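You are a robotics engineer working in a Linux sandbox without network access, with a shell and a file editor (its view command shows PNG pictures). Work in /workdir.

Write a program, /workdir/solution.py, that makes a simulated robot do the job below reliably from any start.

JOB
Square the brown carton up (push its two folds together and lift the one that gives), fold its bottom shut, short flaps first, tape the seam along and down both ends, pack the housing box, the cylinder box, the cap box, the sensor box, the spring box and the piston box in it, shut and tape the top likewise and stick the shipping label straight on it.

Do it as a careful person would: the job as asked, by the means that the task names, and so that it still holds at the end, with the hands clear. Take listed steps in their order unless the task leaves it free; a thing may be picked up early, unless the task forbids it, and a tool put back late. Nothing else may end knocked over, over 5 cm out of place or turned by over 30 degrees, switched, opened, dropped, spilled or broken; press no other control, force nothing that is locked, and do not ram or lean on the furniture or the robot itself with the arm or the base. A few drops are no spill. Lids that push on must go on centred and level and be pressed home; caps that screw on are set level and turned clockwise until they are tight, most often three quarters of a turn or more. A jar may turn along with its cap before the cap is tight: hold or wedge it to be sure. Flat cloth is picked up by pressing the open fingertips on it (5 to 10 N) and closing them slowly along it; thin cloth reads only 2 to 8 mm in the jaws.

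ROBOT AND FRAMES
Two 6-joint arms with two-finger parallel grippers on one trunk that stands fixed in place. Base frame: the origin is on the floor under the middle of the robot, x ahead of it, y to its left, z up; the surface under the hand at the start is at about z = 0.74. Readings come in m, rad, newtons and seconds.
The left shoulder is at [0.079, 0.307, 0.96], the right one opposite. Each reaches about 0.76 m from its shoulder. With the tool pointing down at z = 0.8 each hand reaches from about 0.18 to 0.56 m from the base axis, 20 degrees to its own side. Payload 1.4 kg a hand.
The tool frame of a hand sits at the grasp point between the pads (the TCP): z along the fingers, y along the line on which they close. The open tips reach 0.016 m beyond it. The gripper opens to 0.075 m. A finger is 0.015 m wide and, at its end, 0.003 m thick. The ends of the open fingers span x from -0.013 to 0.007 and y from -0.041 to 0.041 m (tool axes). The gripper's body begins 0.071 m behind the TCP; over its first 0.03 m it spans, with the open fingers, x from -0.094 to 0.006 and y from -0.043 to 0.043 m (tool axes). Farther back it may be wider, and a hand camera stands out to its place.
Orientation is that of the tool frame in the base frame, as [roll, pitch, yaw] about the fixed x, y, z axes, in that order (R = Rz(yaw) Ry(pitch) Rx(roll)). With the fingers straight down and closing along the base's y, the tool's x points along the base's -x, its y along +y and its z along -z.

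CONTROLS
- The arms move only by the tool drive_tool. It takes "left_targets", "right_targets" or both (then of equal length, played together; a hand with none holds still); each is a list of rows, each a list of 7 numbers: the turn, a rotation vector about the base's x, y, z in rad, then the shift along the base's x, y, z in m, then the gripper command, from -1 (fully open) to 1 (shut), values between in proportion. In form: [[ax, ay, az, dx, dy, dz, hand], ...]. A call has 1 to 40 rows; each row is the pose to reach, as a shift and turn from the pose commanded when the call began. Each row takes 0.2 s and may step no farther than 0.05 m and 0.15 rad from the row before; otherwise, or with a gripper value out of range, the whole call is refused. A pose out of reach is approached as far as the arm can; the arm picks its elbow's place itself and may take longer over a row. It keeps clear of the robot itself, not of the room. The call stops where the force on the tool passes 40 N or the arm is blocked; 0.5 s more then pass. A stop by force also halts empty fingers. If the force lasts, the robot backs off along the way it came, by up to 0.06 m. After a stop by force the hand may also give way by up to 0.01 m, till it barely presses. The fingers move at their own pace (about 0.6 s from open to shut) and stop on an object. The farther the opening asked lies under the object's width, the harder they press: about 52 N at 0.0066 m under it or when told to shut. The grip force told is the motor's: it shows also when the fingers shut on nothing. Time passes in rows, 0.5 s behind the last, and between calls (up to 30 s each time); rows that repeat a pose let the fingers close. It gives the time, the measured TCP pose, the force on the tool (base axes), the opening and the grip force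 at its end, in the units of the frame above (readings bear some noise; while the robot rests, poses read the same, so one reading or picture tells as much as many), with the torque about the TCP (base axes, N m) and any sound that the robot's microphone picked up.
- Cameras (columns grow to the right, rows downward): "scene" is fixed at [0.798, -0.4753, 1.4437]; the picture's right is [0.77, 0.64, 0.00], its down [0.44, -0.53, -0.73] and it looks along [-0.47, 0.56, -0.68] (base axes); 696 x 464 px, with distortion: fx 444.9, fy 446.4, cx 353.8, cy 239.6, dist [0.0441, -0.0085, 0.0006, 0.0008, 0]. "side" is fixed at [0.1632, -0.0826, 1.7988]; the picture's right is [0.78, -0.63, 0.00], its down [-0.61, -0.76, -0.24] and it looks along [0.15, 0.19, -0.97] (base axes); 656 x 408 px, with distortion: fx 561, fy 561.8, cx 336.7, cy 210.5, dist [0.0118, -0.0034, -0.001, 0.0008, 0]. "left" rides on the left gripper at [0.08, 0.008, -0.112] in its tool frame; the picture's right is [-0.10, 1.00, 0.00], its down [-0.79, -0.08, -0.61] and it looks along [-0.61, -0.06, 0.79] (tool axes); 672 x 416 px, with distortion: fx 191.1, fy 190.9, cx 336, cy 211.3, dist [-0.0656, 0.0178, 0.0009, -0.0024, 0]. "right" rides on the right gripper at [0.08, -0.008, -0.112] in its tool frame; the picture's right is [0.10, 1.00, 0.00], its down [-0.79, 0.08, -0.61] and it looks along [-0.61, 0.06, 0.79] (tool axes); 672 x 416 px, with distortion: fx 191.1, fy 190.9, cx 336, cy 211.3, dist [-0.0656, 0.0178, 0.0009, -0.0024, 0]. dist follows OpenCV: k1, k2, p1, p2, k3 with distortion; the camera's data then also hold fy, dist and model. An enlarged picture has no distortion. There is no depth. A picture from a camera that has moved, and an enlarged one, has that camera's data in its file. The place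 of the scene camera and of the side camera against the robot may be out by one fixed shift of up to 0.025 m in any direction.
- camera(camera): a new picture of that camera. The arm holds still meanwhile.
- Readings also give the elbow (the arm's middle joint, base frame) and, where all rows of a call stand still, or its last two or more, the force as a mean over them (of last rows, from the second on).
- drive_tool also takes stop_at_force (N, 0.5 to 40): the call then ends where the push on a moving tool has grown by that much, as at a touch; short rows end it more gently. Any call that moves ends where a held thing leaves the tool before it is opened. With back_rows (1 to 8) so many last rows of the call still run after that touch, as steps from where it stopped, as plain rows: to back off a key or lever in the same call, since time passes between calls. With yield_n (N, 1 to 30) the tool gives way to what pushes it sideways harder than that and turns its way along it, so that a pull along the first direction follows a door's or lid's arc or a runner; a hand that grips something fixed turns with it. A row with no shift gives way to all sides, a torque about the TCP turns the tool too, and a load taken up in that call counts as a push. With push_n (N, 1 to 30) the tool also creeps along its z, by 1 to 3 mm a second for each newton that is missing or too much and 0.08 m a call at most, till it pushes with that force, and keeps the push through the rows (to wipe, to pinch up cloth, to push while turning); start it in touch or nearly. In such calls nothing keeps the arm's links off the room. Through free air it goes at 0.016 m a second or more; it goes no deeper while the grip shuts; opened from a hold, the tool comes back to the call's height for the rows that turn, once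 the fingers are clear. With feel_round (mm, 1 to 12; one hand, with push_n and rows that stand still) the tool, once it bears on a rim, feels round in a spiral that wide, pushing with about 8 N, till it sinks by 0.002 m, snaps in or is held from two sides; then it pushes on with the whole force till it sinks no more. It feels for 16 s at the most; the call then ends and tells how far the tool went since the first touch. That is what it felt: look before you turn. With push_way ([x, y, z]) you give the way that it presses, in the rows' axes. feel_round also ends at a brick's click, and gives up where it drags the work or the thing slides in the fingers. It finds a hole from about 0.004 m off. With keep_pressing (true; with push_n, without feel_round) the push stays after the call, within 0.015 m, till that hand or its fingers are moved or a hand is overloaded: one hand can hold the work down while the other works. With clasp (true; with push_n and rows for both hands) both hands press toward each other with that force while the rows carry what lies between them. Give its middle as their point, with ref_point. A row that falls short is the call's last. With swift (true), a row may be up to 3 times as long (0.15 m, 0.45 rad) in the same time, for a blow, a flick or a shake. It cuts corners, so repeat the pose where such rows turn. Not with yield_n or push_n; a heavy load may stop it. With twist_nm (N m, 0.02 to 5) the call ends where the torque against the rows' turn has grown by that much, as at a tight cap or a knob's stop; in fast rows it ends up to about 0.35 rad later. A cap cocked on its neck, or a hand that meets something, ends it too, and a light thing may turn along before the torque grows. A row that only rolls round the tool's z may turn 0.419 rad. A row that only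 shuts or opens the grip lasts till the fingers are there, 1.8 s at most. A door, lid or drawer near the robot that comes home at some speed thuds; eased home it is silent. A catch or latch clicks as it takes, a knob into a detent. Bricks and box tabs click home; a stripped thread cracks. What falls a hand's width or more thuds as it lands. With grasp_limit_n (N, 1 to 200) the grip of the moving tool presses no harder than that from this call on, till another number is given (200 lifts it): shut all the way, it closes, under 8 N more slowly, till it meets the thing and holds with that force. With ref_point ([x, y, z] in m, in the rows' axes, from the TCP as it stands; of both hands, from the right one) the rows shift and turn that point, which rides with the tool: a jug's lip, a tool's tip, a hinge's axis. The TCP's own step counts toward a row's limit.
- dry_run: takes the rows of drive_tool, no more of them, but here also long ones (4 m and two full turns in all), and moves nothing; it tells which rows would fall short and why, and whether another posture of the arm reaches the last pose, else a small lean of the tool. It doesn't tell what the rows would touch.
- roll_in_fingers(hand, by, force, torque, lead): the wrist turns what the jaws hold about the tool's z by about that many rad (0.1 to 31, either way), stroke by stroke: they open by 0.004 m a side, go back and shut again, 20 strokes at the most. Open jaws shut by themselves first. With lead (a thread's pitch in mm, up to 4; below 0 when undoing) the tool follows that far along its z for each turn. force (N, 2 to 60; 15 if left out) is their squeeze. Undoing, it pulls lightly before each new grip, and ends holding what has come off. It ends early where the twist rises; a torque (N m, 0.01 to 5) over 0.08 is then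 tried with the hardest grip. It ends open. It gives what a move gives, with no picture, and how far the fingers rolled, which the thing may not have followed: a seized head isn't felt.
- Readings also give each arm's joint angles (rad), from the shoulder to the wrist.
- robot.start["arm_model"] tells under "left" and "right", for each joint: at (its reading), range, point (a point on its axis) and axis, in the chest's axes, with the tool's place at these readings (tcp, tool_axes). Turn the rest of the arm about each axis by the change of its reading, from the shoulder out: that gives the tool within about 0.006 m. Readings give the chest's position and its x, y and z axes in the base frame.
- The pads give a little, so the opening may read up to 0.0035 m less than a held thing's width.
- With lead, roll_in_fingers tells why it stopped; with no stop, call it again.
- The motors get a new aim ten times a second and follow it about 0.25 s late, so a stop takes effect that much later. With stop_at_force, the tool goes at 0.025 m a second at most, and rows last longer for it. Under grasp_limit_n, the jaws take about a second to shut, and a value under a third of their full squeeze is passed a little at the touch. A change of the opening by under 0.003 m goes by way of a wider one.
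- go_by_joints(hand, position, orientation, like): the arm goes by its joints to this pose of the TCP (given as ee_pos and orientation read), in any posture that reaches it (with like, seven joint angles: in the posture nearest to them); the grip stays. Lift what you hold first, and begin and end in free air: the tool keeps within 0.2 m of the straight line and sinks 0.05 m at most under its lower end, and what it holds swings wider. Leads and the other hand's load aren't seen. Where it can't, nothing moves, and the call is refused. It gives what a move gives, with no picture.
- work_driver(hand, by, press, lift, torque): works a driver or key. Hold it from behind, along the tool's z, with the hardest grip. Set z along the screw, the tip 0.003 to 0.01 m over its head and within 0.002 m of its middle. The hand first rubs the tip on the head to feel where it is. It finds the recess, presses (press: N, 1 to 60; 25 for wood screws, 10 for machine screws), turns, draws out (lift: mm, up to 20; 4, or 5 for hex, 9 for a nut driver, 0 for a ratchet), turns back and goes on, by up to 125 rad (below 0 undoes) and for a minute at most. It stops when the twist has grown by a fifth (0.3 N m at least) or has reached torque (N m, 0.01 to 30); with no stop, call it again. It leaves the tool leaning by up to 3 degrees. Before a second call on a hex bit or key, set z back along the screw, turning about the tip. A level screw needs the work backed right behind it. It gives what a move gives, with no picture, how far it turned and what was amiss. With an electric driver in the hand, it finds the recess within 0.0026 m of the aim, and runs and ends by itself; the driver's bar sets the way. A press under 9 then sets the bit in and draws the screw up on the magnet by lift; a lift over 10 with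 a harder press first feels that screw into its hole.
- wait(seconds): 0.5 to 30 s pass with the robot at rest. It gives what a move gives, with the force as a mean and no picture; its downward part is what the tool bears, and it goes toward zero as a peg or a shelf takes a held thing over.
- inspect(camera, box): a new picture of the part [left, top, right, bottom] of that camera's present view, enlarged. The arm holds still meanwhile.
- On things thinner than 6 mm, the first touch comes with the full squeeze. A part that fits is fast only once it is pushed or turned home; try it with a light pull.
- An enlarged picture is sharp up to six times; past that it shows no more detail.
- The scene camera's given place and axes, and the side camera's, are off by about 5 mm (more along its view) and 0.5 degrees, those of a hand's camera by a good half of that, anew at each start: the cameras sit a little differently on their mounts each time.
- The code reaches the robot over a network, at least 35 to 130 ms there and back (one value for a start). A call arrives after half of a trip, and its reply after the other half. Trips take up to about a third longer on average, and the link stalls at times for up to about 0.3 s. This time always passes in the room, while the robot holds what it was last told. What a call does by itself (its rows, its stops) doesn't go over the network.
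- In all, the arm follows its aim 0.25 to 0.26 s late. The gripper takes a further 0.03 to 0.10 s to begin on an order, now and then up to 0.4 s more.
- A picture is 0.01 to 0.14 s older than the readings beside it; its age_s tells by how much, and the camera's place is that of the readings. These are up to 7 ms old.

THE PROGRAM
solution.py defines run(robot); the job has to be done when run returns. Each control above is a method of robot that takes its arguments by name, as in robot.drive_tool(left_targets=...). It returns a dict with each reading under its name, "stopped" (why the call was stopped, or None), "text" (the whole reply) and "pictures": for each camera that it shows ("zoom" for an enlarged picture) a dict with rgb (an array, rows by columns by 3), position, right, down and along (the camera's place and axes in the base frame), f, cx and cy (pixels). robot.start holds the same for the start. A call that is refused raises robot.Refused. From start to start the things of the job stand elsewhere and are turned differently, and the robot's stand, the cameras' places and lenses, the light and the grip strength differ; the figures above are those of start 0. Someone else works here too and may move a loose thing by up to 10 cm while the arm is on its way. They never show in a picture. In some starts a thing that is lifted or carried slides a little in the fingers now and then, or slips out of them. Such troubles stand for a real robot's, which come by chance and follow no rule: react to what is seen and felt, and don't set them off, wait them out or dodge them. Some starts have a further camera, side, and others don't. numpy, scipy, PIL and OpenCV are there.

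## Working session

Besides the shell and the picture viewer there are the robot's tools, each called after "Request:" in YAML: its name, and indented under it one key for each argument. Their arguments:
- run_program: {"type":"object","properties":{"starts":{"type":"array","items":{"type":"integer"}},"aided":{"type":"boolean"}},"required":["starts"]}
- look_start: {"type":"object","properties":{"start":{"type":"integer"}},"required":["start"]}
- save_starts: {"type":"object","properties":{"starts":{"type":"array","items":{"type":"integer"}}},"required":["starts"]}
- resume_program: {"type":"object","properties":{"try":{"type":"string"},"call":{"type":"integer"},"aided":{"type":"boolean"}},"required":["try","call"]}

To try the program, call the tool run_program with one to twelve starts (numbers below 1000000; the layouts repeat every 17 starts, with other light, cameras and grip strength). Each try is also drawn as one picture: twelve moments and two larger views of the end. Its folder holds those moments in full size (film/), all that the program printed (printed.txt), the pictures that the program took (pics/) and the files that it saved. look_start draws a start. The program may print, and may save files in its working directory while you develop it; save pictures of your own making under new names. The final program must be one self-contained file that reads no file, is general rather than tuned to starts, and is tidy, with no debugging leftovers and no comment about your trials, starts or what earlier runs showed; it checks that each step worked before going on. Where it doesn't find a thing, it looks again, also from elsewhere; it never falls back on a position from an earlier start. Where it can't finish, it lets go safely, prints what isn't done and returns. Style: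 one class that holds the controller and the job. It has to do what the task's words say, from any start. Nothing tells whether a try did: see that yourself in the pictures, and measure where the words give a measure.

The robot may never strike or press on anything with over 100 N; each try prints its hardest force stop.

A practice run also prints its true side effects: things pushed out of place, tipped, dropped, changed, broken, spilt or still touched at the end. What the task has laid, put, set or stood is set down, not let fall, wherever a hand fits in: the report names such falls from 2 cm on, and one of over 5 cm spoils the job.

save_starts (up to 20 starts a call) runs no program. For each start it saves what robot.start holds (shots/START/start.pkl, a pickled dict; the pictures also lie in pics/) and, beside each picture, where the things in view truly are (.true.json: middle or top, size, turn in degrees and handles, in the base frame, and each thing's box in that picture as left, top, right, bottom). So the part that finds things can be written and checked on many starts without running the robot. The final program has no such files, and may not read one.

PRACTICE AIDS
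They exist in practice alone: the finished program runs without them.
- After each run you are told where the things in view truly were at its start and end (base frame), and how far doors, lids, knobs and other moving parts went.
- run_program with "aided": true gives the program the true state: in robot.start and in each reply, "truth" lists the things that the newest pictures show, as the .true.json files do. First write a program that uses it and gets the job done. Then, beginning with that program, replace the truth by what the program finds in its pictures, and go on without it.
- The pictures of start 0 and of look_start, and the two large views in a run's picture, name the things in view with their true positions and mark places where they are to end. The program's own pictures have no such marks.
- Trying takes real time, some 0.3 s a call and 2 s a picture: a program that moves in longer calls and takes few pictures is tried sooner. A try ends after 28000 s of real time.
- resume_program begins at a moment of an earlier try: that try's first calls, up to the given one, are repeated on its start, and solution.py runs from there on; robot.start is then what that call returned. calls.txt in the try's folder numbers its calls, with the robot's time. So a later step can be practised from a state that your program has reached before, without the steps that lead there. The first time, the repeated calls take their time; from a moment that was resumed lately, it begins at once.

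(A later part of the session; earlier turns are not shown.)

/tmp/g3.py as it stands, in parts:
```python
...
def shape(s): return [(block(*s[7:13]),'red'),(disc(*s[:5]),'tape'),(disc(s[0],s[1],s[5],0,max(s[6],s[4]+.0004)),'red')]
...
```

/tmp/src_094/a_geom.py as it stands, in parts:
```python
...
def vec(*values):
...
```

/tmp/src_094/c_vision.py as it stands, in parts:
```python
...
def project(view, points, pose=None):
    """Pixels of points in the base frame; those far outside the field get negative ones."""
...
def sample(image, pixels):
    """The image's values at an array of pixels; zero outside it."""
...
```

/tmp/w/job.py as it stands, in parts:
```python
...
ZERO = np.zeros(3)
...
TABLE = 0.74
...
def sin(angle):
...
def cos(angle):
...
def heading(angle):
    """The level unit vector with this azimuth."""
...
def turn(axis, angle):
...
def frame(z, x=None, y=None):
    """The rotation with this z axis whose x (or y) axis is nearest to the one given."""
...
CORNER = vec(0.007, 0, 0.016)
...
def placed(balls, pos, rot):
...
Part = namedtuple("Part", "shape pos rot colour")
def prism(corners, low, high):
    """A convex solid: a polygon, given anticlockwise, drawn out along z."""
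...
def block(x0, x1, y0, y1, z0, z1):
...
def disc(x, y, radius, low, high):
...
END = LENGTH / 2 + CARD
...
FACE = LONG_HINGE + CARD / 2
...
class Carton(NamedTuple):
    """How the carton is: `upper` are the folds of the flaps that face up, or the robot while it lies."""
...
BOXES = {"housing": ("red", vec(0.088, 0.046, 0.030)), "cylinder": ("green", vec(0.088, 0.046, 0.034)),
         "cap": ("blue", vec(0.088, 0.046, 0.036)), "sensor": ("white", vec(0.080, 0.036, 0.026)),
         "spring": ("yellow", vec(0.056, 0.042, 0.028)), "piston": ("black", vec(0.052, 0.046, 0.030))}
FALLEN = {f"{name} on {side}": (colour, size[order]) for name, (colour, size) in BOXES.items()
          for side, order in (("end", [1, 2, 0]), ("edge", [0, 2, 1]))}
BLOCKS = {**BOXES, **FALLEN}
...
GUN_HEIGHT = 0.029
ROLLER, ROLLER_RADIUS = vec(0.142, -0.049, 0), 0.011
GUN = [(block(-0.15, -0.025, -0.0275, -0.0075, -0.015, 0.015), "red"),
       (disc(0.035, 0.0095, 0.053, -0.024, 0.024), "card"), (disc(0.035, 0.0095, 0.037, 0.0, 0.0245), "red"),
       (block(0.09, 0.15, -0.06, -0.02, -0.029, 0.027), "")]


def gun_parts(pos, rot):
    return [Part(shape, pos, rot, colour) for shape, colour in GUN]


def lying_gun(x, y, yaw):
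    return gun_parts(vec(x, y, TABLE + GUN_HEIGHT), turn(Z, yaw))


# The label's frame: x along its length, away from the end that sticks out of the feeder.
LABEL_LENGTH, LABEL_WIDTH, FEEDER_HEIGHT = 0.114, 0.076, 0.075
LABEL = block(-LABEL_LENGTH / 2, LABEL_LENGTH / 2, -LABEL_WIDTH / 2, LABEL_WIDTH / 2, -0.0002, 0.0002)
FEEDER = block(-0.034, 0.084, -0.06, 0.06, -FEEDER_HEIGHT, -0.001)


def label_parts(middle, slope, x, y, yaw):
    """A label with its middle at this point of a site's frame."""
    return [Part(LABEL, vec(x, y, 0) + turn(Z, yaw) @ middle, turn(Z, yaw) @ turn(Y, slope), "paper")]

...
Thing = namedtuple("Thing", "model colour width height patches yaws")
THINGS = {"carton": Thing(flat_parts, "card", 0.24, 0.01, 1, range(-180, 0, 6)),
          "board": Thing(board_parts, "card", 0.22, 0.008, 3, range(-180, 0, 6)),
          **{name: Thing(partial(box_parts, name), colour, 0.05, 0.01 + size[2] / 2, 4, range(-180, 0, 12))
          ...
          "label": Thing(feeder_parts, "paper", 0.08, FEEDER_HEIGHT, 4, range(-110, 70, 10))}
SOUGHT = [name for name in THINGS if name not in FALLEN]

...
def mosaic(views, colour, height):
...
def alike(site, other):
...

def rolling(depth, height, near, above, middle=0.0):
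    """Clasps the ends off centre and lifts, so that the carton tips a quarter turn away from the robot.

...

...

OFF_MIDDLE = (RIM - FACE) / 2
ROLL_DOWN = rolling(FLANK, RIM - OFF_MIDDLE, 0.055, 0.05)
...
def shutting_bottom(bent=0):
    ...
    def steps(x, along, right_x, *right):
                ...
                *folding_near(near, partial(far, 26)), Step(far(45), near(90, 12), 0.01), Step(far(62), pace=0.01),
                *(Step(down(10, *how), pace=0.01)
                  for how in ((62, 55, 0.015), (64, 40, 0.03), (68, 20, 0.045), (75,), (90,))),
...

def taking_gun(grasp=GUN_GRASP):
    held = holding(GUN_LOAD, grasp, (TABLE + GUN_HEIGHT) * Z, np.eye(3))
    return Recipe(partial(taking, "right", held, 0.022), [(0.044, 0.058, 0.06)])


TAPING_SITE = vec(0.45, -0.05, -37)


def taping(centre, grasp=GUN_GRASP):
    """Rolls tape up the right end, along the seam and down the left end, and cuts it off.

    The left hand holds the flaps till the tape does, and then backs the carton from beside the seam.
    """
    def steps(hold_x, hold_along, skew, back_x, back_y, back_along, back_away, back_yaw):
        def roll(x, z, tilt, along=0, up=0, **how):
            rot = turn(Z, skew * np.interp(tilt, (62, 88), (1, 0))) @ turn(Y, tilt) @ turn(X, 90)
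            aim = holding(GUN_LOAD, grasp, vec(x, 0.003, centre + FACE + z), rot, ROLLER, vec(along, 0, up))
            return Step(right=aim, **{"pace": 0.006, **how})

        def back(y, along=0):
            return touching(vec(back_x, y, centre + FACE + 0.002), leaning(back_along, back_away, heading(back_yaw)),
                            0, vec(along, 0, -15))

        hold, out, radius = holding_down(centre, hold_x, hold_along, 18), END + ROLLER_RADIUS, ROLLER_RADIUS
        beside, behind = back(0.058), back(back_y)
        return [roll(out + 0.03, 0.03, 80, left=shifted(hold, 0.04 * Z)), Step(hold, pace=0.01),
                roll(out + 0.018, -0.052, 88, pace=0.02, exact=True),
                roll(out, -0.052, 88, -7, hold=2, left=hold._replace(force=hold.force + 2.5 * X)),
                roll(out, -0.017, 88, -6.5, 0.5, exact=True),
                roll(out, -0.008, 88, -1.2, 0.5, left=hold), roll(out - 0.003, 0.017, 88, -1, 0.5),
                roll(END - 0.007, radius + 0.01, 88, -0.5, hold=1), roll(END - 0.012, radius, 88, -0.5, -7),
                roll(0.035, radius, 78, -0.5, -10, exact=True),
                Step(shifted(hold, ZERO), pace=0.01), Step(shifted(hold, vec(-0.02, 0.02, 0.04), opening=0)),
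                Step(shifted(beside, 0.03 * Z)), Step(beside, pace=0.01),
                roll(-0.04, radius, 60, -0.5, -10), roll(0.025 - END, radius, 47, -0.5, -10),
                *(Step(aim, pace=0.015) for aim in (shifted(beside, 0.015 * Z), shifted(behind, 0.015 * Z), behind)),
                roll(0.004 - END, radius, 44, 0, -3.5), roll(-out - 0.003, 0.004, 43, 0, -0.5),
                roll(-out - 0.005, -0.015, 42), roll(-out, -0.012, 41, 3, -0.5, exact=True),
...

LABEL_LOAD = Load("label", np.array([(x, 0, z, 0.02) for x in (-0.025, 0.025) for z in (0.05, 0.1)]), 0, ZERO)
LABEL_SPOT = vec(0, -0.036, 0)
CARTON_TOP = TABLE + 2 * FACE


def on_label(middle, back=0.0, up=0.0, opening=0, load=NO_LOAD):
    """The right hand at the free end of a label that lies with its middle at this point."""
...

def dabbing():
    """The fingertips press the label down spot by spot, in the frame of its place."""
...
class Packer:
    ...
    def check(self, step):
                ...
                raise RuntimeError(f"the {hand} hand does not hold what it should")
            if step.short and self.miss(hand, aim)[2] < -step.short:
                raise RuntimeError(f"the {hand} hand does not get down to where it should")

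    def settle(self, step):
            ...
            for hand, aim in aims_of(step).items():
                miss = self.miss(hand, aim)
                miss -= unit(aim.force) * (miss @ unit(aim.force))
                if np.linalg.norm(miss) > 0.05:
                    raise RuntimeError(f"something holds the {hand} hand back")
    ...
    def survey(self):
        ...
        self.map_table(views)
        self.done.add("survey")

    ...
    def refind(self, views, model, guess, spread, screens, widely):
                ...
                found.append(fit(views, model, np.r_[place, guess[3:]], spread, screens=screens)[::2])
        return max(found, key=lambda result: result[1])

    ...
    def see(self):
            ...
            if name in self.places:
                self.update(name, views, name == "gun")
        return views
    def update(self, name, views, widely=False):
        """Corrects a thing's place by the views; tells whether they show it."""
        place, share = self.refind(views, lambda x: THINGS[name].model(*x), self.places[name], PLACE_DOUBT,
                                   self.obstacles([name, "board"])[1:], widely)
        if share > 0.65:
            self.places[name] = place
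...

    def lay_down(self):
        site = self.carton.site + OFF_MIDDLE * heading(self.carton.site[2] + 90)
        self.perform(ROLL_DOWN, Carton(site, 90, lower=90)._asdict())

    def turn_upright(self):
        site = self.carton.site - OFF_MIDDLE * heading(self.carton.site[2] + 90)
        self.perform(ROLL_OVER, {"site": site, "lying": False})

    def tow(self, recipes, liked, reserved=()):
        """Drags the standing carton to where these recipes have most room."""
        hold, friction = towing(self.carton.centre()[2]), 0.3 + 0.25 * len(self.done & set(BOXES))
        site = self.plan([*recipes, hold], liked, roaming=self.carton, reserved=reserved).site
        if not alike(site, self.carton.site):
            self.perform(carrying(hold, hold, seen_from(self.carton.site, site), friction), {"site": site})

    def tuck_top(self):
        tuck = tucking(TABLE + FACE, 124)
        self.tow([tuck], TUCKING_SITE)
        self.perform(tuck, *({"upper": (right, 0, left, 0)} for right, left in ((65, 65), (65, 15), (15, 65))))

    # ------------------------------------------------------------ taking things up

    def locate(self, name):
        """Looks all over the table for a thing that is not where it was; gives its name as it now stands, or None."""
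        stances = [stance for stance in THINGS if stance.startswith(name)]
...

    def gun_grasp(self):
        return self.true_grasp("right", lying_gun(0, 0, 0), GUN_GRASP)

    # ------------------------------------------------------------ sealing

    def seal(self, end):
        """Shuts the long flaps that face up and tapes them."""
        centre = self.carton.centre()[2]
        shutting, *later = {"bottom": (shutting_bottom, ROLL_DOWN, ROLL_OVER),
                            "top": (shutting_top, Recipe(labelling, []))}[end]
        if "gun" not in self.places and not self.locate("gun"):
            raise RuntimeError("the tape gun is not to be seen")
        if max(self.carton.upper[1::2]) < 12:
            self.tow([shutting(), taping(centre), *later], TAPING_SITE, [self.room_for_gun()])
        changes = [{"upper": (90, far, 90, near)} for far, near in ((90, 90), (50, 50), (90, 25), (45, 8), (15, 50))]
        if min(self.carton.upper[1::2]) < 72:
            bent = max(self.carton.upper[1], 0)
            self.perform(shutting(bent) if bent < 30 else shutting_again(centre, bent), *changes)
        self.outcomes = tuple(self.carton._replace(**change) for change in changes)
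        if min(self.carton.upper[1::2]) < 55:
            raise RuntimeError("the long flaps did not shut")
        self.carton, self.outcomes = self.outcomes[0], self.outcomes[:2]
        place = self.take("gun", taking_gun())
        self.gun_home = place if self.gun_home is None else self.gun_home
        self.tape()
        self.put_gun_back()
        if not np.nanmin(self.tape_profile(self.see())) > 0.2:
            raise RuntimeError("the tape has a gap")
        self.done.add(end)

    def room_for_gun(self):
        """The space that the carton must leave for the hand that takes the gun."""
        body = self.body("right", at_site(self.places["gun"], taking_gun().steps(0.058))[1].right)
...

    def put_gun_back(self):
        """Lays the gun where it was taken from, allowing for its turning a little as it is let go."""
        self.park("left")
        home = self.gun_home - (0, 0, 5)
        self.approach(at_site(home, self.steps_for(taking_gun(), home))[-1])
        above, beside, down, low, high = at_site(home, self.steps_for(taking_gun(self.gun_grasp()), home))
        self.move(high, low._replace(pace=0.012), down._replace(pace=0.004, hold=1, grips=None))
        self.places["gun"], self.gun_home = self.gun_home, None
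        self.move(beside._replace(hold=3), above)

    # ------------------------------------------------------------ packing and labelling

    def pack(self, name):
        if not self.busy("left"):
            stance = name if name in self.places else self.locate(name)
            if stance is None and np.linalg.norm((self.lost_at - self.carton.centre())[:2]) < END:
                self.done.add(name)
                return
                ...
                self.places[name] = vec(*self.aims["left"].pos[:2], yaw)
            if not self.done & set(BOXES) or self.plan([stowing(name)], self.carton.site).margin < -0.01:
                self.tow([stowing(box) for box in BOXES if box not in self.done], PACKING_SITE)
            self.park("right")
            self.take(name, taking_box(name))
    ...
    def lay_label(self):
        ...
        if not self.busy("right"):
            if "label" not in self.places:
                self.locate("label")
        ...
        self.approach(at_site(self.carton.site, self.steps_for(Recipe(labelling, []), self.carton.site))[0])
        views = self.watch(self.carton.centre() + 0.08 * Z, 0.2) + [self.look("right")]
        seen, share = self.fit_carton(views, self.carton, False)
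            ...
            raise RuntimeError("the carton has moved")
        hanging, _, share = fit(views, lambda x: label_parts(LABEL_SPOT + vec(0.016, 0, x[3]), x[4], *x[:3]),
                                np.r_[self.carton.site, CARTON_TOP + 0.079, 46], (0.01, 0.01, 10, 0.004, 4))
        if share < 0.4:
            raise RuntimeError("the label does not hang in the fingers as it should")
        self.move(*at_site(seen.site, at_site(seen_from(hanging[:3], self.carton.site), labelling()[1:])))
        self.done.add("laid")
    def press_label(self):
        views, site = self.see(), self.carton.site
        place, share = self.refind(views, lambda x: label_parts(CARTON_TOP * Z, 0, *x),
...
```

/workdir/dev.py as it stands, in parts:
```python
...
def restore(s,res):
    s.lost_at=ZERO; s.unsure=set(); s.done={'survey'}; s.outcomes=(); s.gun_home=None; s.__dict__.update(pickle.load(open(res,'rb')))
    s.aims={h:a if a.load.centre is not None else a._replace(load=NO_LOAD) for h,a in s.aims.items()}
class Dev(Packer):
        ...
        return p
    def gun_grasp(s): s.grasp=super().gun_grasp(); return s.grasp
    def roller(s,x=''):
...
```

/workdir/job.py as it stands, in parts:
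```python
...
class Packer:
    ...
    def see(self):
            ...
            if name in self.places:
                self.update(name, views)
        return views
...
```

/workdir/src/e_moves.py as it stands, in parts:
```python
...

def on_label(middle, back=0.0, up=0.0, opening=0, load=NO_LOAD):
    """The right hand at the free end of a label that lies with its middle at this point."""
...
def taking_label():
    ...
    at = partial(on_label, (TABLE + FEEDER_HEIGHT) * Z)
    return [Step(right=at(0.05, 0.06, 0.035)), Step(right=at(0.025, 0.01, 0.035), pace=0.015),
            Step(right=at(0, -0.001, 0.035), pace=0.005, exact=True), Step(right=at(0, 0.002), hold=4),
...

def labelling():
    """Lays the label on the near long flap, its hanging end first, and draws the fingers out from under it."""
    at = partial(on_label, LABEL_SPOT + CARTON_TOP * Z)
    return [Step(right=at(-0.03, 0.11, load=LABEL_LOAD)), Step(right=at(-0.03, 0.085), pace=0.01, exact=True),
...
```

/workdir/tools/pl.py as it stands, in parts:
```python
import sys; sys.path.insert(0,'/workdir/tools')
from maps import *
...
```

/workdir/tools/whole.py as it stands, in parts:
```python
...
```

```bash
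cd /tmp/w; cat > /tmp/e2.py <<'E'
import sys; sys.path.insert(0,'/workdir/tools')
from ed import *
cut('e_moves','def on_label(','    return [Step(right=at(0.05, 0.06, 0.035))','''def on_label(middle, skew, back=0.0, up=0.0, opening=0, load=NO_LOAD):
    """The right hand, skewed in the plane of its pads, at the free end of a label with its middle at this point."""
    rot = turn(Y, 35) @ turn(Z, skew) @ frame(X, x=-Y)
    return touching(middle + vec(-0.043 - back, 0, up), rot, opening, load=load)


def taking_label(skew):
    """Pinches the end that sticks out of the feeder and peels the label off."""
    at = partial(on_label, (TABLE + FEEDER_HEIGHT) * Z, skew)
''')
sub('e_moves','def labelling():','def labelling(skew):')
sub('e_moves','at = partial(on_label, LABEL_SPOT + CARTON_TOP * Z)','at = partial(on_label, LABEL_SPOT + CARTON_TOP * Z, skew)')
E
python3 /tmp/e2.py; cat > /tmp/g9.py <<'E'
import sys; sys.path.insert(0,'/workdir/tools')
from pl import *
K=range(-60,31,10); print(list(K))
for s in (1,3,7,9,13,15):
    d=get(s); print(s,[round(d.plan([Recipe(partial(taking_label,k),[])],d.places['label'],('label','board','carton')).margin*1e3) for k in K])
for site in ((.43,-.1,-42),(.43,0,-35),(.45,-.05,-37),(.4,-.1,-60)):
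    print(site,[round(d.plan([Recipe(partial(labelling,k),[])],vec(*site),('board','carton')).margin*1e3) for k in K])
E
python3 /tmp/g9.py | grep -v "plan "
```

```text
[-60, -50, -40, -30, -20, -10, 0, 10, 20, 30]
1 [32, 30, 27, 23, 18, 11, 3, -10, -28, -54]
3 [34, 47, 43, 38, 34, 28, 21, 11, -2, -22]
7 [9, 10, 8, 4, -2, -11, -25, -44, -70, -124]
9 [-4, -2, -6, -14, -25, -42, -65, -105, -158, -132]
13 [24, 21, 23, 24, 28, 27, 24, 14, 0, -21]
15 [-73, -15, 34, 46, 60, 60, 60, 60, 55, 44]
(0.43, -0.1, -42) [-173, -155, -134, -110, -67, -29, 5, 40, 37, 33]
(0.43, 0, -35) [-172, -154, -133, -108, -82, -66, -20, 26, 42, 27]
(0.45, -0.05, -37) [-171, -151, -129, -102, -78, -43, 3, 44, 50, 46]
(0.4, -0.1, -60) [-180, -168, -154, -139, -122, -97, -59, -25, 6, 7]
```

```bash
cd /tmp/w; cat > /tmp/g9.py <<'E'
import sys; sys.path.insert(0,'/workdir/tools')
from pl import *
import dev
def on_label(middle, skew, back=0.0, up=0.0, opening=0, load=NO_LOAD):
    rot = turn(Y, 35) @ turn(Z, skew) @ frame(X, x=Y)
    return touching(middle + vec(-0.043 - back, 0, up), rot, opening, load=load)
dev.on_label=on_label
K=range(-70,11,10); print(list(K))
for s in (1,3,7,9,13):
    d=get(s); print(s,[round(d.plan([Recipe(partial(taking_label,k),[])],d.places['label'],('label','board','carton')).margin*1e3) for k in K])
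for sp in (-.036,.036):
  dev.LABEL_SPOT=vec(0,sp,0)
  for site in ((.43,-.1,-42),(.43,0,-35),(.45,-.05,-37),(.4,-.12,-48)):
    print(sp,site,[round(d.plan([Recipe(partial(labelling,k),[])],vec(*site)+(0,0,180),('board','carton')).margin*1e3) for k in K])
E
python3 /tmp/g9.py | grep -v "plan "; sed -n '/^def frame/,/^$/p' /workdir/src/a_geom.py
```

```text
[-70, -60, -50, -40, -30, -20, -10, 0, 10]
1 [36, 42, 41, 41, 45, 52, 48, 43, 39]
3 [21, 39, 44, 47, 48, 52, 55, 53, 49]
7 [20, 23, 25, 27, 23, 24, -5, -43, -86]
9 [-13, 4, 16, 18, 22, 17, 12, -8, -32]
13 [3, 26, 31, 27, 26, 29, 26, 21, 17]
-0.036 (0.43, -0.1, -42) [17, 23, 25, 14, -37, -55, -81, -103, -122]
-0.036 (0.43, 0, -35) [44, 34, 30, -5, -47, -82, -111, -136, -157]
-0.036 (0.45, -0.05, -37) [36, 28, 26, -15, -55, -87, -114, -136, -155]
-0.036 (0.4, -0.12, -48) [28, 26, 27, 31, -4, -52, -66, -78, -96]
0.036 (0.43, -0.1, -42) [21, 18, 23, 8, -36, -66, -78, -94, -109]
0.036 (0.43, 0, -35) [28, 26, 25, 22, -38, -55, -70, -92, -110]
0.036 (0.45, -0.05, -37) [19, 20, 23, -4, -48, -63, -75, -94, -111]
0.036 (0.4, -0.12, -48) [22, 19, 23, 31, -2, -32, -74, -84, -108]
def frame(z, x=None, y=None):
    """The rotation with this z axis whose x (or y) axis is nearest to the one given."""
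    z = unit(z)
    x = unit(x - z * (x @ z)) if x is not None else unit(cross(y, z))
    return np.column_stack([x, cross(z, x), z])
```

```bash
cd /workdir; sed -n '/def haunt/,/^$/p' src/g_survey.py; sed -n '/^def mosaic/,$p' src/c_vision.py; grep -n "GUN_HEIGHT\|lying_gun\|gun_parts\|gun_home" src/*.py dev.py | cut -c1-140; cat > /tmp/g10.py <<'E'
import sys; sys.path.insert(0,'/workdir/tools')
from gunfit import *
c=[c for c in cases() if c['name']=='2/97'][0]; v=c['vs'][0]
g=np.stack(np.meshgrid(np.arange(-.05,.17,.0004),np.arange(.08,-.08,-.0004)),-1); Q=np.dstack([g,0*g[...,0]-.029])@c['rot'].T+c['pos']
im=sample(v['rgb'],project(v,Q))[...,::-1].astype(np.uint8).copy(); im[::50,::5]=255; im[::5,25::50]=255
cv2.imwrite('/workdir/v/a.png',im)
E
python3 /tmp/g10.py
```

```text
    def haunt(self, name, anywhere=False):
        """The region of FLOOR in which to seek a thing; boxes are on the board, unless they may be `anywhere`."""
        left, right = (np.linalg.norm(FLOOR - SHOULDER[hand][:2], axis=2) for hand in HANDS)
        region = left < 0.62 if name in BOXES and anywhere else np.minimum(left, right) < 0.7
        if "board" in self.places and not anywhere:
            region &= footprint(board_parts(*self.places["board"])) == (name in BOXES)
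        return region & ~footprint(self.obstacles([name, "board"])[1:])

def mosaic(views, colour, height):
    """For each cell of FLOOR, how much it looks like the colour at this height above the table."""
    like = sum(from_above(view, likeness(view, colour) * view["free"], TABLE + height) for view in views)
    return like / (sum(from_above(view, view["free"], TABLE + height) for view in views) + 0.3)


def patches(cover, width, region, count):
    """The middles of the clearest patches of about this width within a region of FLOOR."""
    blur = width / CELL / 3
    cover = (cv2.GaussianBlur(cover, (0, 0), blur) - 0.9 * cv2.GaussianBlur(cover, (0, 0), 2 * blur)) * region
    middles = []
    while len(middles) < count and cover.max() > 0.03:
        middles.append(FLOOR[np.unravel_index(cover.argmax(), cover.shape)])
        cover[np.linalg.norm(FLOOR - middles[-1], axis=2) < width] = 0
    return middles


def best_views(views, point, radius, count):
    """The views that show most of a disc round the point, largest and from highest up."""
    def worth(view):
        ring = project(view, [point + radius * heading(angle) for angle in range(0, 360, 30)])
        sight = view["pose"][0] - point
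        return sample(view["free"], ring).mean() ** 4 * view["focal"][0] * sight[2] ** 2 / np.linalg.norm(sight) ** 3

    return sorted(views, key=worth, reverse=True)[:count]


def footprint(parts, margin=0.0):
    """The cells of FLOOR under the parts."""
    cells = np.zeros(FLOOR.shape[:2], np.uint8)
    for part in parts:
        corners = ((part.shape.starts @ part.rot.T + part.pos)[:, :2] - FLOOR[0, 0]) / CELL
        cv2.fillConvexPoly(cells, cv2.convexHull(np.round(corners[:, ::-1]).astype(np.int32)), 1)
    size = 2 * round(margin / CELL) + 1
    return cv2.dilate(cells, np.ones((size, size), np.uint8)) > 0


def depth_within(cells):
    """For each cell of FLOOR, how deep it lies within a region; below zero outside it."""
    return CELL * (cv2.distanceTransform(cells, cv2.DIST_L2, 5) - cv2.distanceTransform(1 - cells, cv2.DIST_L2, 5))


def colour_cast(view, tone):
    """A camera's colour cast and brightness, told by the green top of the table."""
    near = (np.abs(FLOOR[..., 0] - 0.45) < 0.25) & (np.abs(FLOOR[..., 1]) < 0.5)
    tones = from_above(view, tone, TABLE)[near & (from_above(view, np.ones_like(tone[..., 0]), TABLE) > 0.99)]
    green = -tones[:, 0] - tones[:, 1]
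    rough = np.median(tones[(green > np.percentile(green, 75)) & (green < np.percentile(green, 97))], 0)
    table = np.median(tones[np.linalg.norm(tones[:, :2] - rough[:2], axis=1) < 0.06], 0)
    return (table - TABLE_TONE).astype(np.float32)

src/c_vision.py:109:GUN_HEIGHT = 0.029
src/c_vision.py:116:def gun_parts(pos, rot):
src/c_vision.py:120:def lying_gun(x, y, yaw):
src/c_vision.py:121:    return gun_parts(vec(x, y, TABLE + GUN_HEIGHT), turn(Z, yaw))
src/c_vision.py:147:          "gun": Thing(lying_gun, "red", 0.09, 0.053, 2, range(-180, 180, 6)),
src/e_moves.py:321:    held = holding(GUN_LOAD, grasp, (TABLE + GUN_HEIGHT) * Z, np.eye(3))
src/f_core.py:11:        self.carton = self.gun_home = None
src/h_carton.py:223:        return self.true_grasp("right", lying_gun(0, 0, 0), GUN_GRASP)
src/h_carton.py:245:        self.gun_home = place if self.gun_home is None else self.gun_home
src/h_carton.py:285:        home = self.gun_home - (0, 0, 5)
src/h_carton.py:289:        self.places["gun"], self.gun_home = self.gun_home, None
src/i_job.py:40:        if self.aims["right"].load.name == "gun" and self.gun_home is not None:
dev.py:9:    s.lost_at=ZERO; s.unsure=set(); s.done={'survey'}; s.outcomes=(); s.gun_home=None; s.__dict__.update(pickle.load(open(res,'rb')
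```

View /workdir/v/a.png

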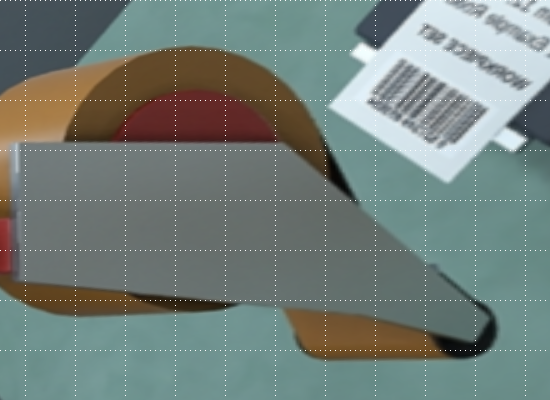

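```bash
cd /workdir; cat > /tmp/e3.py <<'E'
import sys; sys.path.insert(0,'/workdir/tools')
from ed import *
cut('c_vision','GUN_HEIGHT = 0.029',"# The label's frame",'''ROLLER, ROLLER_RADIUS = vec(0.142, -0.049, 0), 0.011
GUN = [(block(-0.15, -0.025, -0.0275, -0.0075, -0.015, 0.015), "red"),
       (disc(0.035, 0.0095, 0.053, -0.024, 0.024), "card"), (disc(0.035, 0.0095, 0.037, -0.0245, 0.0245), "red"),
       (block(0.115, 0.15, -0.06, -0.024, -0.026, 0.027), ""),
       (prism([(-0.037, -0.032), (0.145, -0.057), (0.15, -0.047), (0.069, 0.023), (-0.037, 0.023)], -0.029, -0.026), "")]

# The ways in which the gun may rest, each a quarter turn on from the one before: its roll and its pitch.
GUN_STANCES = {"gun": (0, 0), "gun on roller": (90, 6), "gun on hub": (180, 0), "gun on roll": (270, 22)}


def resting_gun(stance, tipped=0):
    """The gun's position and turn in the frame of its place, when it is tipped so far from a stance."""
    roll, pitch = GUN_STANCES[stance]
    rot = turn(X, tipped) @ turn(Y, -pitch) @ turn(X, roll)
    return (TABLE - min((shape.starts @ rot[2]).min() for shape, _ in GUN)) * Z, rot


def gun_parts(stance, x, y, yaw):
    pos, rot = resting_gun(stance)
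    return [Part(shape, pos + vec(x, y, 0), turn(Z, yaw) @ rot, colour) for shape, colour in GUN]


''')
sub('c_vision','''          "gun": Thing(lying_gun, "red", 0.09, 0.053, 2, range(-180, 180, 6)),
''','''          **{name: Thing(partial(gun_parts, name), "red", 0.09, 0.053, 2, range(-180, 180, 6)) for name in GUN_STANCES},
''')
sub('c_vision','SOUGHT = [name for name in THINGS if name not in FALLEN]','SOUGHT = [name for name in THINGS if " on " not in name]')
# moves
cut('e_moves','def rolling(','OFF_MIDDLE = ','''def clasping(point):
    """The shut fingertips press on both ends of the carton, level with this point between them."""
    def steps(*leans):
        def both(spare, up=0.0, **how):
            return Step(*(touching(point + side * (END + 0.002 + spare) * X + up * Z,
                                   leaning(-side * along, away, -Y - 0.42 * side * X), 0,
                                   ZERO if spare else -7 * side * X, CORNER)
                          for side, (along, away) in ((-1, leans[:2]), (1, leans[2:]))), **how)

        return [both(0.04, 0.11), both(0.025), both(0.003, pace=0.01, exact=True), both(0, pace=0.005, hold=1)]

    return Recipe(steps, [(28, 36, 45), (0, 25, 55)] * 2)


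def rolling(depth, height, near, above, middle=0.0):
    """Clasps the ends off centre and lifts, so that the carton tips a quarter turn away from the robot.

    `depth` and `height` are the carton's half sizes; the clasp is `near` and `above` from its middle.
    """
    start, apex, end = (clasping(vec(0, middle + y, TABLE + z)) for y, z in (
        (-near, height + above), (above, np.hypot(depth + near, height + above) + 0.012), (above, depth + near)))

    def steps(*leans):
        high, beside, _, down = end.steps(*leans)
        return [*start.steps(*leans), apex.steps(*leans)[-1]._replace(hold=4), down._replace(hold=3),
                beside._replace(pace=0.01),
                Step(*(shifted(aim, vec(0.01 * side, 0, -0.05)) for side, aim in zip((-1, 1), high)))]

    return Recipe(steps, start.choices)


''')
sub('e_moves','''*(Step(down(10, *how), pace=0.01)''','''*(Step(down(13, *how), pace=0.01)''')
cut('e_moves','def taking_gun(','TAPING_SITE = ','''def taking_gun(grasp=GUN_GRASP):
    return Recipe(partial(taking, "right", holding(GUN_LOAD, grasp, *resting_gun("gun")), 0.022),
                  [(0.044, 0.058, 0.06)])


def handle_grasps(stance):
    """Ways to hold the handle of a gun that rests in this stance."""
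    return [(vec(x, -0.0175, 0), resting_gun(stance)[1].T @ leaning(along, 0, way * X))
            for x, along, way in ((-0.05, 20, 1), (-0.05, 0, 1), (-0.065, -20, 1), (-0.08, 30, -1), (-0.095, 8, -1))]


def fetching_gun(stance, grasp):
    """Takes up a gun that has fallen; it lines up with the leaning fingers as it rises."""
    def steps(lean):
        pos, rot = resting_gun(stance)
        held = holding(GUN_LOAD, grasp, pos + rot @ grasp[0], turn(X, lean) @ rot, grasp[0])
        above, beside, shut, *lift = taking("right", held, np.abs(rot[1]) @ (0, 0.022, 0.031), 0.06)
        return [above, beside, shut._replace(grips=None), *lift]

    return Recipe(steps, [(-28, 0, 28)])


def tipping_gun(stance, grasp):
    """Sets the gun down past its balance, so that it comes to rest in the next stance, unless it is in its own."""
    def steps(tipped, *place):
        held = holding(GUN_LOAD, grasp, *resting_gun(stance, tipped))
        free = held._replace(opening=0.065, load=NO_LOAD)
        clear = shifted(free, -0.05 * free.rot[:, 2])
        return at_site(place, [Step(right=shifted(held, 0.07 * Z)), Step(right=held, pace=0.006, hold=1),
                               Step(right=free, hold=4), Step(right=clear, pace=0.005),
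                               Step(right=shifted(clear, 0.07 * Z))])

    tipped = {"gun": 0, "gun on hub": 76}.get(stance, 52)
    return Recipe(steps, [(tipped - 6, tipped, tipped + 6), (-0.04, 0, 0.04), (-0.03, 0, 0.1), (-30, 0, 30)])


''')
cut('e_moves','def on_label(','    return [Step(right=at(0.05, 0.06, 0.035))','''# Ways to hold the label: the side on which the hand's camera is, the hand's skew in the plane of its pads,
# and by how much the label is turned against the carton.
Pinch = namedtuple("Pinch", "side skew turned")
PINCHES = [Pinch(-1, 0, ZERO), Pinch(-1, 12, ZERO), Pinch(1, -50, vec(0, 0, 180))]


def on_label(middle, pinch, back=0.0, up=0.0, opening=0, load=NO_LOAD):
    """The right hand at the free end of a label that lies with its middle at this point."""
    rot = turn(Y, 35) @ turn(Z, pinch.skew) @ frame(X, x=pinch.side * Y)
    return touching(middle + vec(-0.043 - back, 0, up), rot, opening, load=load)


def taking_label(pinch):
    """Pinches the end that sticks out of the feeder and peels the label off."""
    at = partial(on_label, (TABLE + FEEDER_HEIGHT) * Z, pinch)
''')
sub('e_moves','CARTON_TOP = TABLE + 2 * FACE\n\n\n','CARTON_TOP = TABLE + 2 * FACE\n\n')
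cut('e_moves','    return [Step(right=at(0.05, 0.06, 0.035))','def dabbing','''    return Recipe(lambda: [
        Step(right=at(0.05, 0.06, 0.035)), Step(right=at(0.025, 0.01, 0.035), pace=0.015),
        Step(right=at(0, -0.001, 0.035), pace=0.005, exact=True), Step(right=at(0, 0.002), hold=4),
        Step(right=at(0.01, 0.02), pace=0.005), Step(right=at(0.04, 0.11, load=label_load(pinch)), pace=0.01)], [])


def labelling(pinch):
    """Lays the label on a long flap, its hanging end first, and draws the fingers out from under it."""
    at = partial(on_label, LABEL_SPOT + CARTON_TOP * Z, pinch)
    return Recipe(lambda: at_site(pinch.turned, [
        Step(right=at(-0.03, 0.11, load=label_load(pinch))), Step(right=at(-0.03, 0.085), pace=0.01, exact=True),
        *(Step(right=at(0.1 * cos(angle) - 0.1, 0.1 * sin(angle)), pace=0.005) for angle in (45, 30, 18, 6)),
        Step(right=at(0, 0.008, 0.012), hold=3), Step(right=at(0.028, 0.007, 0.012), pace=0.003),
        Step(right=at(0.04, 0.06, 0.012))]), [])


''')
cut('e_moves','LABEL_LOAD = ','LABEL_SPOT = ')
sub('e_moves','def on_label(','''def label_load(pinch):
    balls = np.array([(x, 0, z, 0.02) for x in (-0.025, 0.025) for z in (0.05, 0.1)])
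    return Load("label", placed(balls, ZERO, turn(Y, -pinch.side * pinch.skew)), 0, ZERO)


def on_label(''')
# core
sub('f_core','        self.carton = self.gun_home = None\n','        self.carton = self.pinch = self.gun_place = self.tipping = None\n')
sub('f_core','''            if step.short and self.miss(hand, aim)[2] < -step.short:
''','''            miss = self.miss(hand, aim)
            if step.short and (miss[2] < -step.short or np.linalg.norm(miss[:2]) > 0.026):
''')
sub('g_survey','        self.done.add("survey")','        self.gun_place = self.places["gun"]\n        self.done.add("survey")')
sub('h_carton','''        return max(found, key=lambda result: result[1])''','''        return max(found, key=lambda result: result[1] + 0.12 * (result is found[0]))''')
cut('h_carton','        place, share = self.refind(views, lambda x: THINGS[name]','        if share > 0.65:','''        place, share = max((self.refind(views, lambda x: THINGS[name].model(*x), self.places[name] + (0, 0, by),
                                        PLACE_DOUBT, self.obstacles([name, "board"])[1:], widely)
                            for by in ((0, 90) if name in BLOCKS else (0,))), key=lambda found: found[1])
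''')
sub('h_carton','''                self.update(name, views, name == "gun")''','''                self.update(name, views)''')
cut('h_carton','    def lay_down(','    def tuck_top','''    def lay_down(self):
        self.make_room([ROLL_DOWN, ROLL_OVER], TAPING_SITE)
        site = self.carton.site + OFF_MIDDLE * heading(self.carton.site[2] + 90)
        self.perform(ROLL_DOWN, Carton(site, 90, lower=90)._asdict())

    def turn_upright(self):
        self.make_room([ROLL_OVER], TAPING_SITE)
        site = self.carton.site - OFF_MIDDLE * heading(self.carton.site[2] + 90)
        self.perform(ROLL_OVER, {"site": site, "lying": False})

    def tow(self, recipes, liked, reserved=()):
        """Drags the carton to where these recipes have most room, by its far flap if that stands upright."""
        centre, friction = self.carton.centre()[2], 0.3 + 0.25 * len(self.done & set(BOXES))
        hold = clasping(centre * Z) if self.carton.lying or max(self.carton.upper[1::2]) > 12 else towing(centre)
        site = self.plan([*recipes, hold], liked, roaming=self.carton, reserved=reserved).site
        if not alike(site, self.carton.site):
            self.perform(carrying(hold, hold, seen_from(self.carton.site, site), friction), {"site": site})

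    def make_room(self, recipes, liked, reserved=(), anyway=False):
        """Tows the carton if the recipes lack room where it is."""
        if anyway or self.plan(recipes, self.carton.site).margin < -0.014:
            self.tow(recipes, liked, reserved)

''')
cut('h_carton','    def gun_grasp(','        changes = [{"upper"','''    def gun_grasp(self):
        return self.true_grasp("right", gun_parts("gun", 0, 0, 0), GUN_GRASP)

    def fetch_gun(self):
        """Sees to it that the gun lies on its own side and within reach, bringing it back to its place if need be."""
        stances = [*GUN_STANCES, "gun"]
        for _ in stances:
            stance = next((name for name in stances if name in self.places), None) or self.locate("gun")
            if stance is None:
                raise RuntimeError("the tape gun is not to be seen")
            place, without = self.places[stance], [stance, "board"]
            if stance == "gun" and self.plan([taking_gun()], place, ["carton", *without]).margin > -0.02:
                return
            grasp = min(handle_grasps(stance), key=lambda grasp: np.linalg.norm(np.r_[
                self.plan([fetching_gun(stance, grasp)], place, without).costs,
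                self.plan([tipping_gun(stance, grasp)], self.gun_place, without).costs]))
            self.tipping = tipping_gun(stance, grasp)
            self.take(stance, fetching_gun(stance, grasp))
            self.put_gun_back()

    # ------------------------------------------------------------ sealing

    def seal(self, end):
        """Shuts the long flaps that face up and tapes them."""
        centre = self.carton.centre()[2]
        shutting, *later = {"bottom": (shutting_bottom, ROLL_DOWN, ROLL_OVER),
                            "top": (shutting_top, labelling(PINCHES[1]))}[end]
        self.fetch_gun()
        bent = max(self.carton.upper[1], 0)
        shutting = shutting(bent) if bent < 30 else shutting_again(centre, bent)
        self.make_room([shutting, taping(centre), *later], TAPING_SITE, [self.room_for_gun()], anyway=bent < 12)
''')
sub('h_carton','''            bent = max(self.carton.upper[1], 0)
            self.perform(shutting(bent) if bent < 30 else shutting_again(centre, bent), *changes)''','''            self.perform(shutting, *changes)''')
sub('h_carton','''        place = self.take("gun", taking_gun())
        self.gun_home = place if self.gun_home is None else self.gun_home
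''','''        self.tipping = None
        place = self.take("gun", taking_gun())
        if self.plan([taking_gun()], self.gun_place, ()).margin < -0.01:
            self.gun_place = place
''')
cut('h_carton','    def put_gun_back(','    # ------------------------------------------------------------ packing','''    def put_gun_back(self):
        """Lays the gun in its place; one that had fallen is tipped over there, and has to be sought anew."""
        self.park("left")
        place = self.gun_place
        if self.tipping:
            steps = at_site(place, self.steps_for(self.tipping, place, ()))
            self.approach(steps[0])
            self.move(*steps)
            return
        self.approach(at_site(place, self.steps_for(taking_gun(), place))[-1])
        above, beside, down, low, high = at_site(place, self.steps_for(taking_gun(self.gun_grasp()), place))
        self.move(high, low._replace(pace=0.012), down._replace(pace=0.004, hold=1, grips=None))
        self.places["gun"] = place
        self.move(beside._replace(hold=3), above)
        self.update("gun", [self.look("right")], True)

''')
sub('h_carton','''            if not self.done & set(BOXES) or self.plan([stowing(name)], self.carton.site).margin < -0.01:
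                self.tow([stowing(box) for box in BOXES if box not in self.done], PACKING_SITE)
''','''            self.make_room([stowing(box) for box in BOXES if box not in self.done], PACKING_SITE,
                           anyway=not self.done & set(BOXES))
''')
cut('h_carton','            if "label" not in self.places:','        views = self.watch(self.carton.centre() + 0.08','''            if "label" not in self.places and not self.locate("label"):
                raise RuntimeError("the label is not to be seen")
            self.pinch = max(PINCHES, key=lambda pinch: min(
                self.plan([taking_label(pinch)], self.places["label"], ["label", "board"]).margin, 0)
                + 0.1 * min(self.plan([labelling(pinch)], self.carton.site).margin, 0))
            self.make_room([labelling(self.pinch)], TAPING_SITE)
            self.places["label"] = self.take("label", taking_label(self.pinch))
        above, *steps = self.steps_for(labelling(self.pinch), self.carton.site)
        self.approach(*at_site(self.carton.site, [above]))
''')
cut('h_carton','        hanging, _, share = fit(','        if share < 0.4:\n            raise RuntimeError("the label does','''        hanging, _, share = fit(
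            views, lambda x: label_parts(LABEL_SPOT + vec(0.016, 0, x[3]), x[4], *x[:3] + self.pinch.turned),
            np.r_[self.carton.site, CARTON_TOP + 0.079, 46], (0.01, 0.01, 10, 0.004, 4))
''')
sub('h_carton','labelling()[1:])))','steps)))')
sub('h_carton','views, site = self.see(), self.carton.site','views, site = self.see(), self.carton.site + self.pinch.turned')
sub('i_job',' == "gun" and self.gun_home is not None:',' == "gun":')
sub('dev.py',"s.gun_home=None; s.__dict__.update(pickle.load(open(res,'rb')))","s.tipping=None; s.__dict__.update(pickle.load(open(res,'rb'))); s.__dict__.setdefault('gun_place',s.places.get('gun'))")
E
python3 /tmp/e3.py; python3 tools/lint.py x; cat > /tmp/g11.py <<'E'
import sys; sys.path.insert(0,'/workdir/tools')
from views import *
d,vs=V('094_start116','recover224',list(range(225,267))); print(len(vs)); I=[]
for st in GUN_STANCES:
    t=time.time(); p,m=d.find(st,vs,d.haunt('gun',True),.55); print(st,p,m,time.time()-t)
p=vec(.603,-.15,-79)+d.gauge
for st in GUN_STANCES: print(st,[round(fit([v],lambda x:gun_parts(st,*x),p,PLACE_DOUBT,screens=d.obstacles()[1:])[2],2) for v in best_views(vs,vec(*p[:2],.79),.08,5)])
show(best_views(vs,vec(*p[:2],.79),.08,4),gun_parts('gun on roll',*p),vec(*p[:2],.79),.17,350)
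print(patches(mosaic(vs,'red',.053)*d.haunt('gun',True),.09,d.haunt('gun',True),3),patches(mosaic(vs,'tape',.053)*d.haunt('gun',True),.09,d.haunt('gun',True),3))
E
python3 /tmp/g11.py
```

```text
undefined: set() {'site', 'corner', 'upper', 'lying', 'lower'} 2259 lines
unused: ['__init__']
long: [319]
18
gun None 0 2.03641414642334
gun on roller None 0 2.0003724098205566
gun on hub None 0 1.9194526672363281
gun on roll [  0.6146896   -0.15399507 -79.38569586] 0.5246102378262171 1.7020668983459473
gun [np.float64(0.23), np.float64(0.19), np.float64(0.24), np.float64(0.21), np.float64(0.0)]
gun on roller [np.float64(0.42), np.float64(0.41), np.float64(0.37), np.float64(0.32), np.float64(0.32)]
gun on hub [np.float64(0.4), np.float64(0.47), np.float64(0.25), np.float64(0.44), np.float64(0.33)]
gun on roll [np.float64(0.79), np.float64(0.8), np.float64(0.78), np.float64(0.75), np.float64(0.64)]
[array([ 0.6 , -0.09]), array([0.34, 0.2 ]), array([5.60000000e-01, 7.77156117e-16])] [array([ 0.67, -0.22]), array([ 0.71, -0.31]), array([ 0.63, -0.04])]
```

View /workdir/v/a.png

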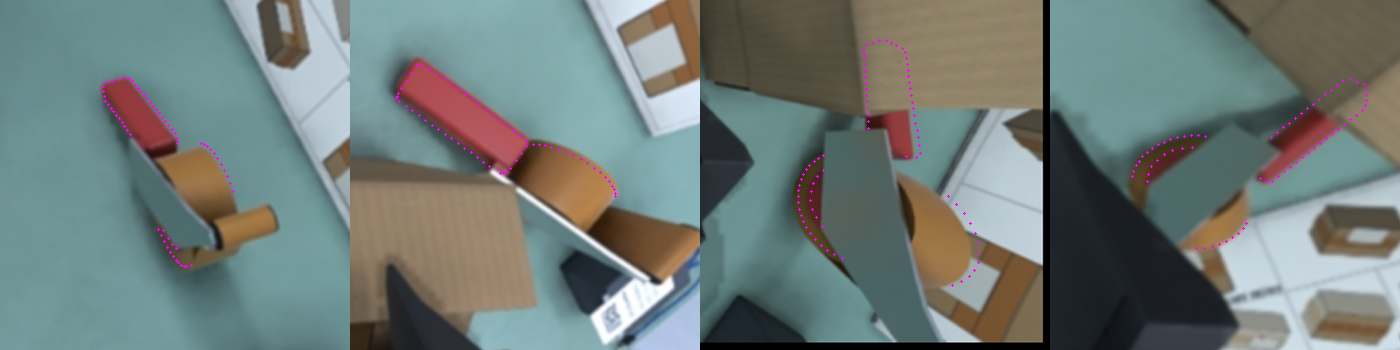

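```bash
cd /workdir; python3 - <<'E'
import sys; sys.path.insert(0,'/workdir/tools')
from ed import *
sub('c_vision','''          **{name: Thing(partial(gun_parts, name), "red", 0.09, 0.053, 2, range(-180, 180, 6)) for name in GUN_STANCES},
''','''          **{name: Thing(partial(gun_parts, name), "red", 0.16 if roll else 0.09, 0.053, 2, range(-180, 180, 6))
             for name, (roll, _) in GUN_STANCES.items()},
''')
sub('c_vision','''       (prism([(-0.037, -0.032), (0.145, -0.057), (0.15, -0.047), (0.069, 0.023), (-0.037, 0.023)], -0.029, -0.026), "")]''','''       (prism([(-0.037, -0.032), (0.145, -0.057), (0.15, -0.047), (0.07, 0.023), (-0.037, 0.023)], -0.029, -0.026), "")]''')
E
cd /tmp/w; cat > /tmp/g9.py <<'E'
import sys; sys.path.insert(0,'/workdir/tools')
from pl import *
def f(s):
    d=get(s); d.log=lambda *a:0; d.carton=Carton(vec(.43,-.03,-40),90,(90,50,90,50),0,False); o=''
    for st in GUN_STANCES:
        o+=' | '+' '.join(''.join(P(d,[tipping_gun(st,g)],d.places['gun'],without=('gun','board'))[1].split()[:3:2]).replace('0.','@').replace('r','') for g in handle_grasps(st))
    return o
allof(f)
E
python3 /tmp/g9.py 0 1 5 7 9 10 14 16
```

```text
0  | 12@2c 12@2c 12@4j 12@2c 12@2c | 12@3c -3@3j 1@3j 4@3j 11@3c | -103@2c -80@3c -27@4c -7@1c -49@3c | 12@3c -3@3j -59@0j 7@3j 7@3c
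1  | 12@1j 12@1j 12@3j 21@1c 21@1c | 12@3j 12@3j 12@3j 12@3j 12@3c | 1@3j 11@3j 12@3j 4@3j 11@3c | 12@3j 12@3j 12@3j 11@3j 12@3c
5  | 12@0j 12@1j 12@3j 19@0c 19@0c | 15@1j 12@3j 12@3j 12@3j 15@2c | 5@3j 9@3j 12@1j 11@3j 12@3j | 12@3j 12@3j 12@3j 12@3j 18@2c
7  | 12@0c 12@0c 12@0c 12@0c 12@0c | 12@0c 12@0c 12@0c 6@0c 12@0c | 12@3j 12@3j -3@3j 9@3j 11@0c | 21@0c 21@0c 19@3j 21@0c 18@2c
9  | 21@1c 12@1j 12@3j 21@1c 21@1c | 12@3j 11@3j 11@3j 9@3j 12@3j | -25@3c -4@3c -32@3c -21@3c 4@1c | 12@3j 12@3j 11@3j 10@3j 12@3j
10  | 15@3c 21@1c 12@4j 21@1c 21@1c | 12@3c 12@3j 4@3j 8@3j 8@3j | 12@3c -16@3j -12@4j -400@3j -9@1c | 12@3c 10@3j 3@3j 8@3j 5@1c
14  | 21@1c 21@1c 21@1c 12@3c 21@1c | 17@2c 18@2c 17@2c 15@3j 15@2c | 12@1j 11@3j 12@1j 12@3c 12@1j | 26@1c 14@3j 15@3j 12@3j 17@3j
16  | 21@1c 21@1c 21@1c 12@3j 21@1c | 12@3c 10@0c 1@3j 2@3j 11@3j | 1@1c -8@1c -57@4j -42@4j -3@1c | 12@0c -3@3j 3@3j 2@3j 10@3j
```

```bash
cd /workdir; cat /tmp/whole.py; cat > solution.py <<'E'
import sys; sys.path.insert(0,'/workdir')
from dev import *
def run(robot):
    d=Dev(robot)
    def upset():
        g=handle_grasps('gun')[1]; r=tipping_gun('gun',g); d.tipping=Recipe(r.steps,[(72,78,84)]+r.choices[1:])
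        d.take('gun',fetching_gun('gun',g)); d.put_gun_back()
    def label():
        d.pinch=PINCHES[2]; d.take('label',taking_label(d.pinch)); site=vec(.43,-.08,-40)
        d.approach(at_site(site,labelling(d.pinch).steps())[0])
        vs=d.watch(vec(.43,-.08,.9),.2)+[d.look('right')]
        m=lambda x: label_parts(LABEL_SPOT + vec(0.016, 0, x[3]), x[4], *x[:3] + d.pinch.turned)
        x,_,sh=fit(vs,m,np.r_[site, CARTON_TOP + 0.079, 46], (0.01, 0.01, 10, 0.004, 4)); d.log('hang',f3(x),sh)
        cv2.imwrite('hang.png',np.hstack([crop(v,m(x),m(x)[0].pos,.11,400) for v in vs]))
    d.stages('survey',upset,'fetch_gun') or d.stages('let_go')
    d.stages(label)
E
```

```text
import sys; sys.path.insert(0,'/workdir')
from dev import *
def run(robot):
    d=Dev(robot); d.stop=STOP; d.maxfail=2
    m=re.search(r'start(\d+)',os.getcwd()+' '+os.path.realpath('.'))
    if m and int(m.group(1)) in NOSIDE: d.cameras.pop('side',0); d.errors.pop('side',0); d.log('no side')
    d.work()
```

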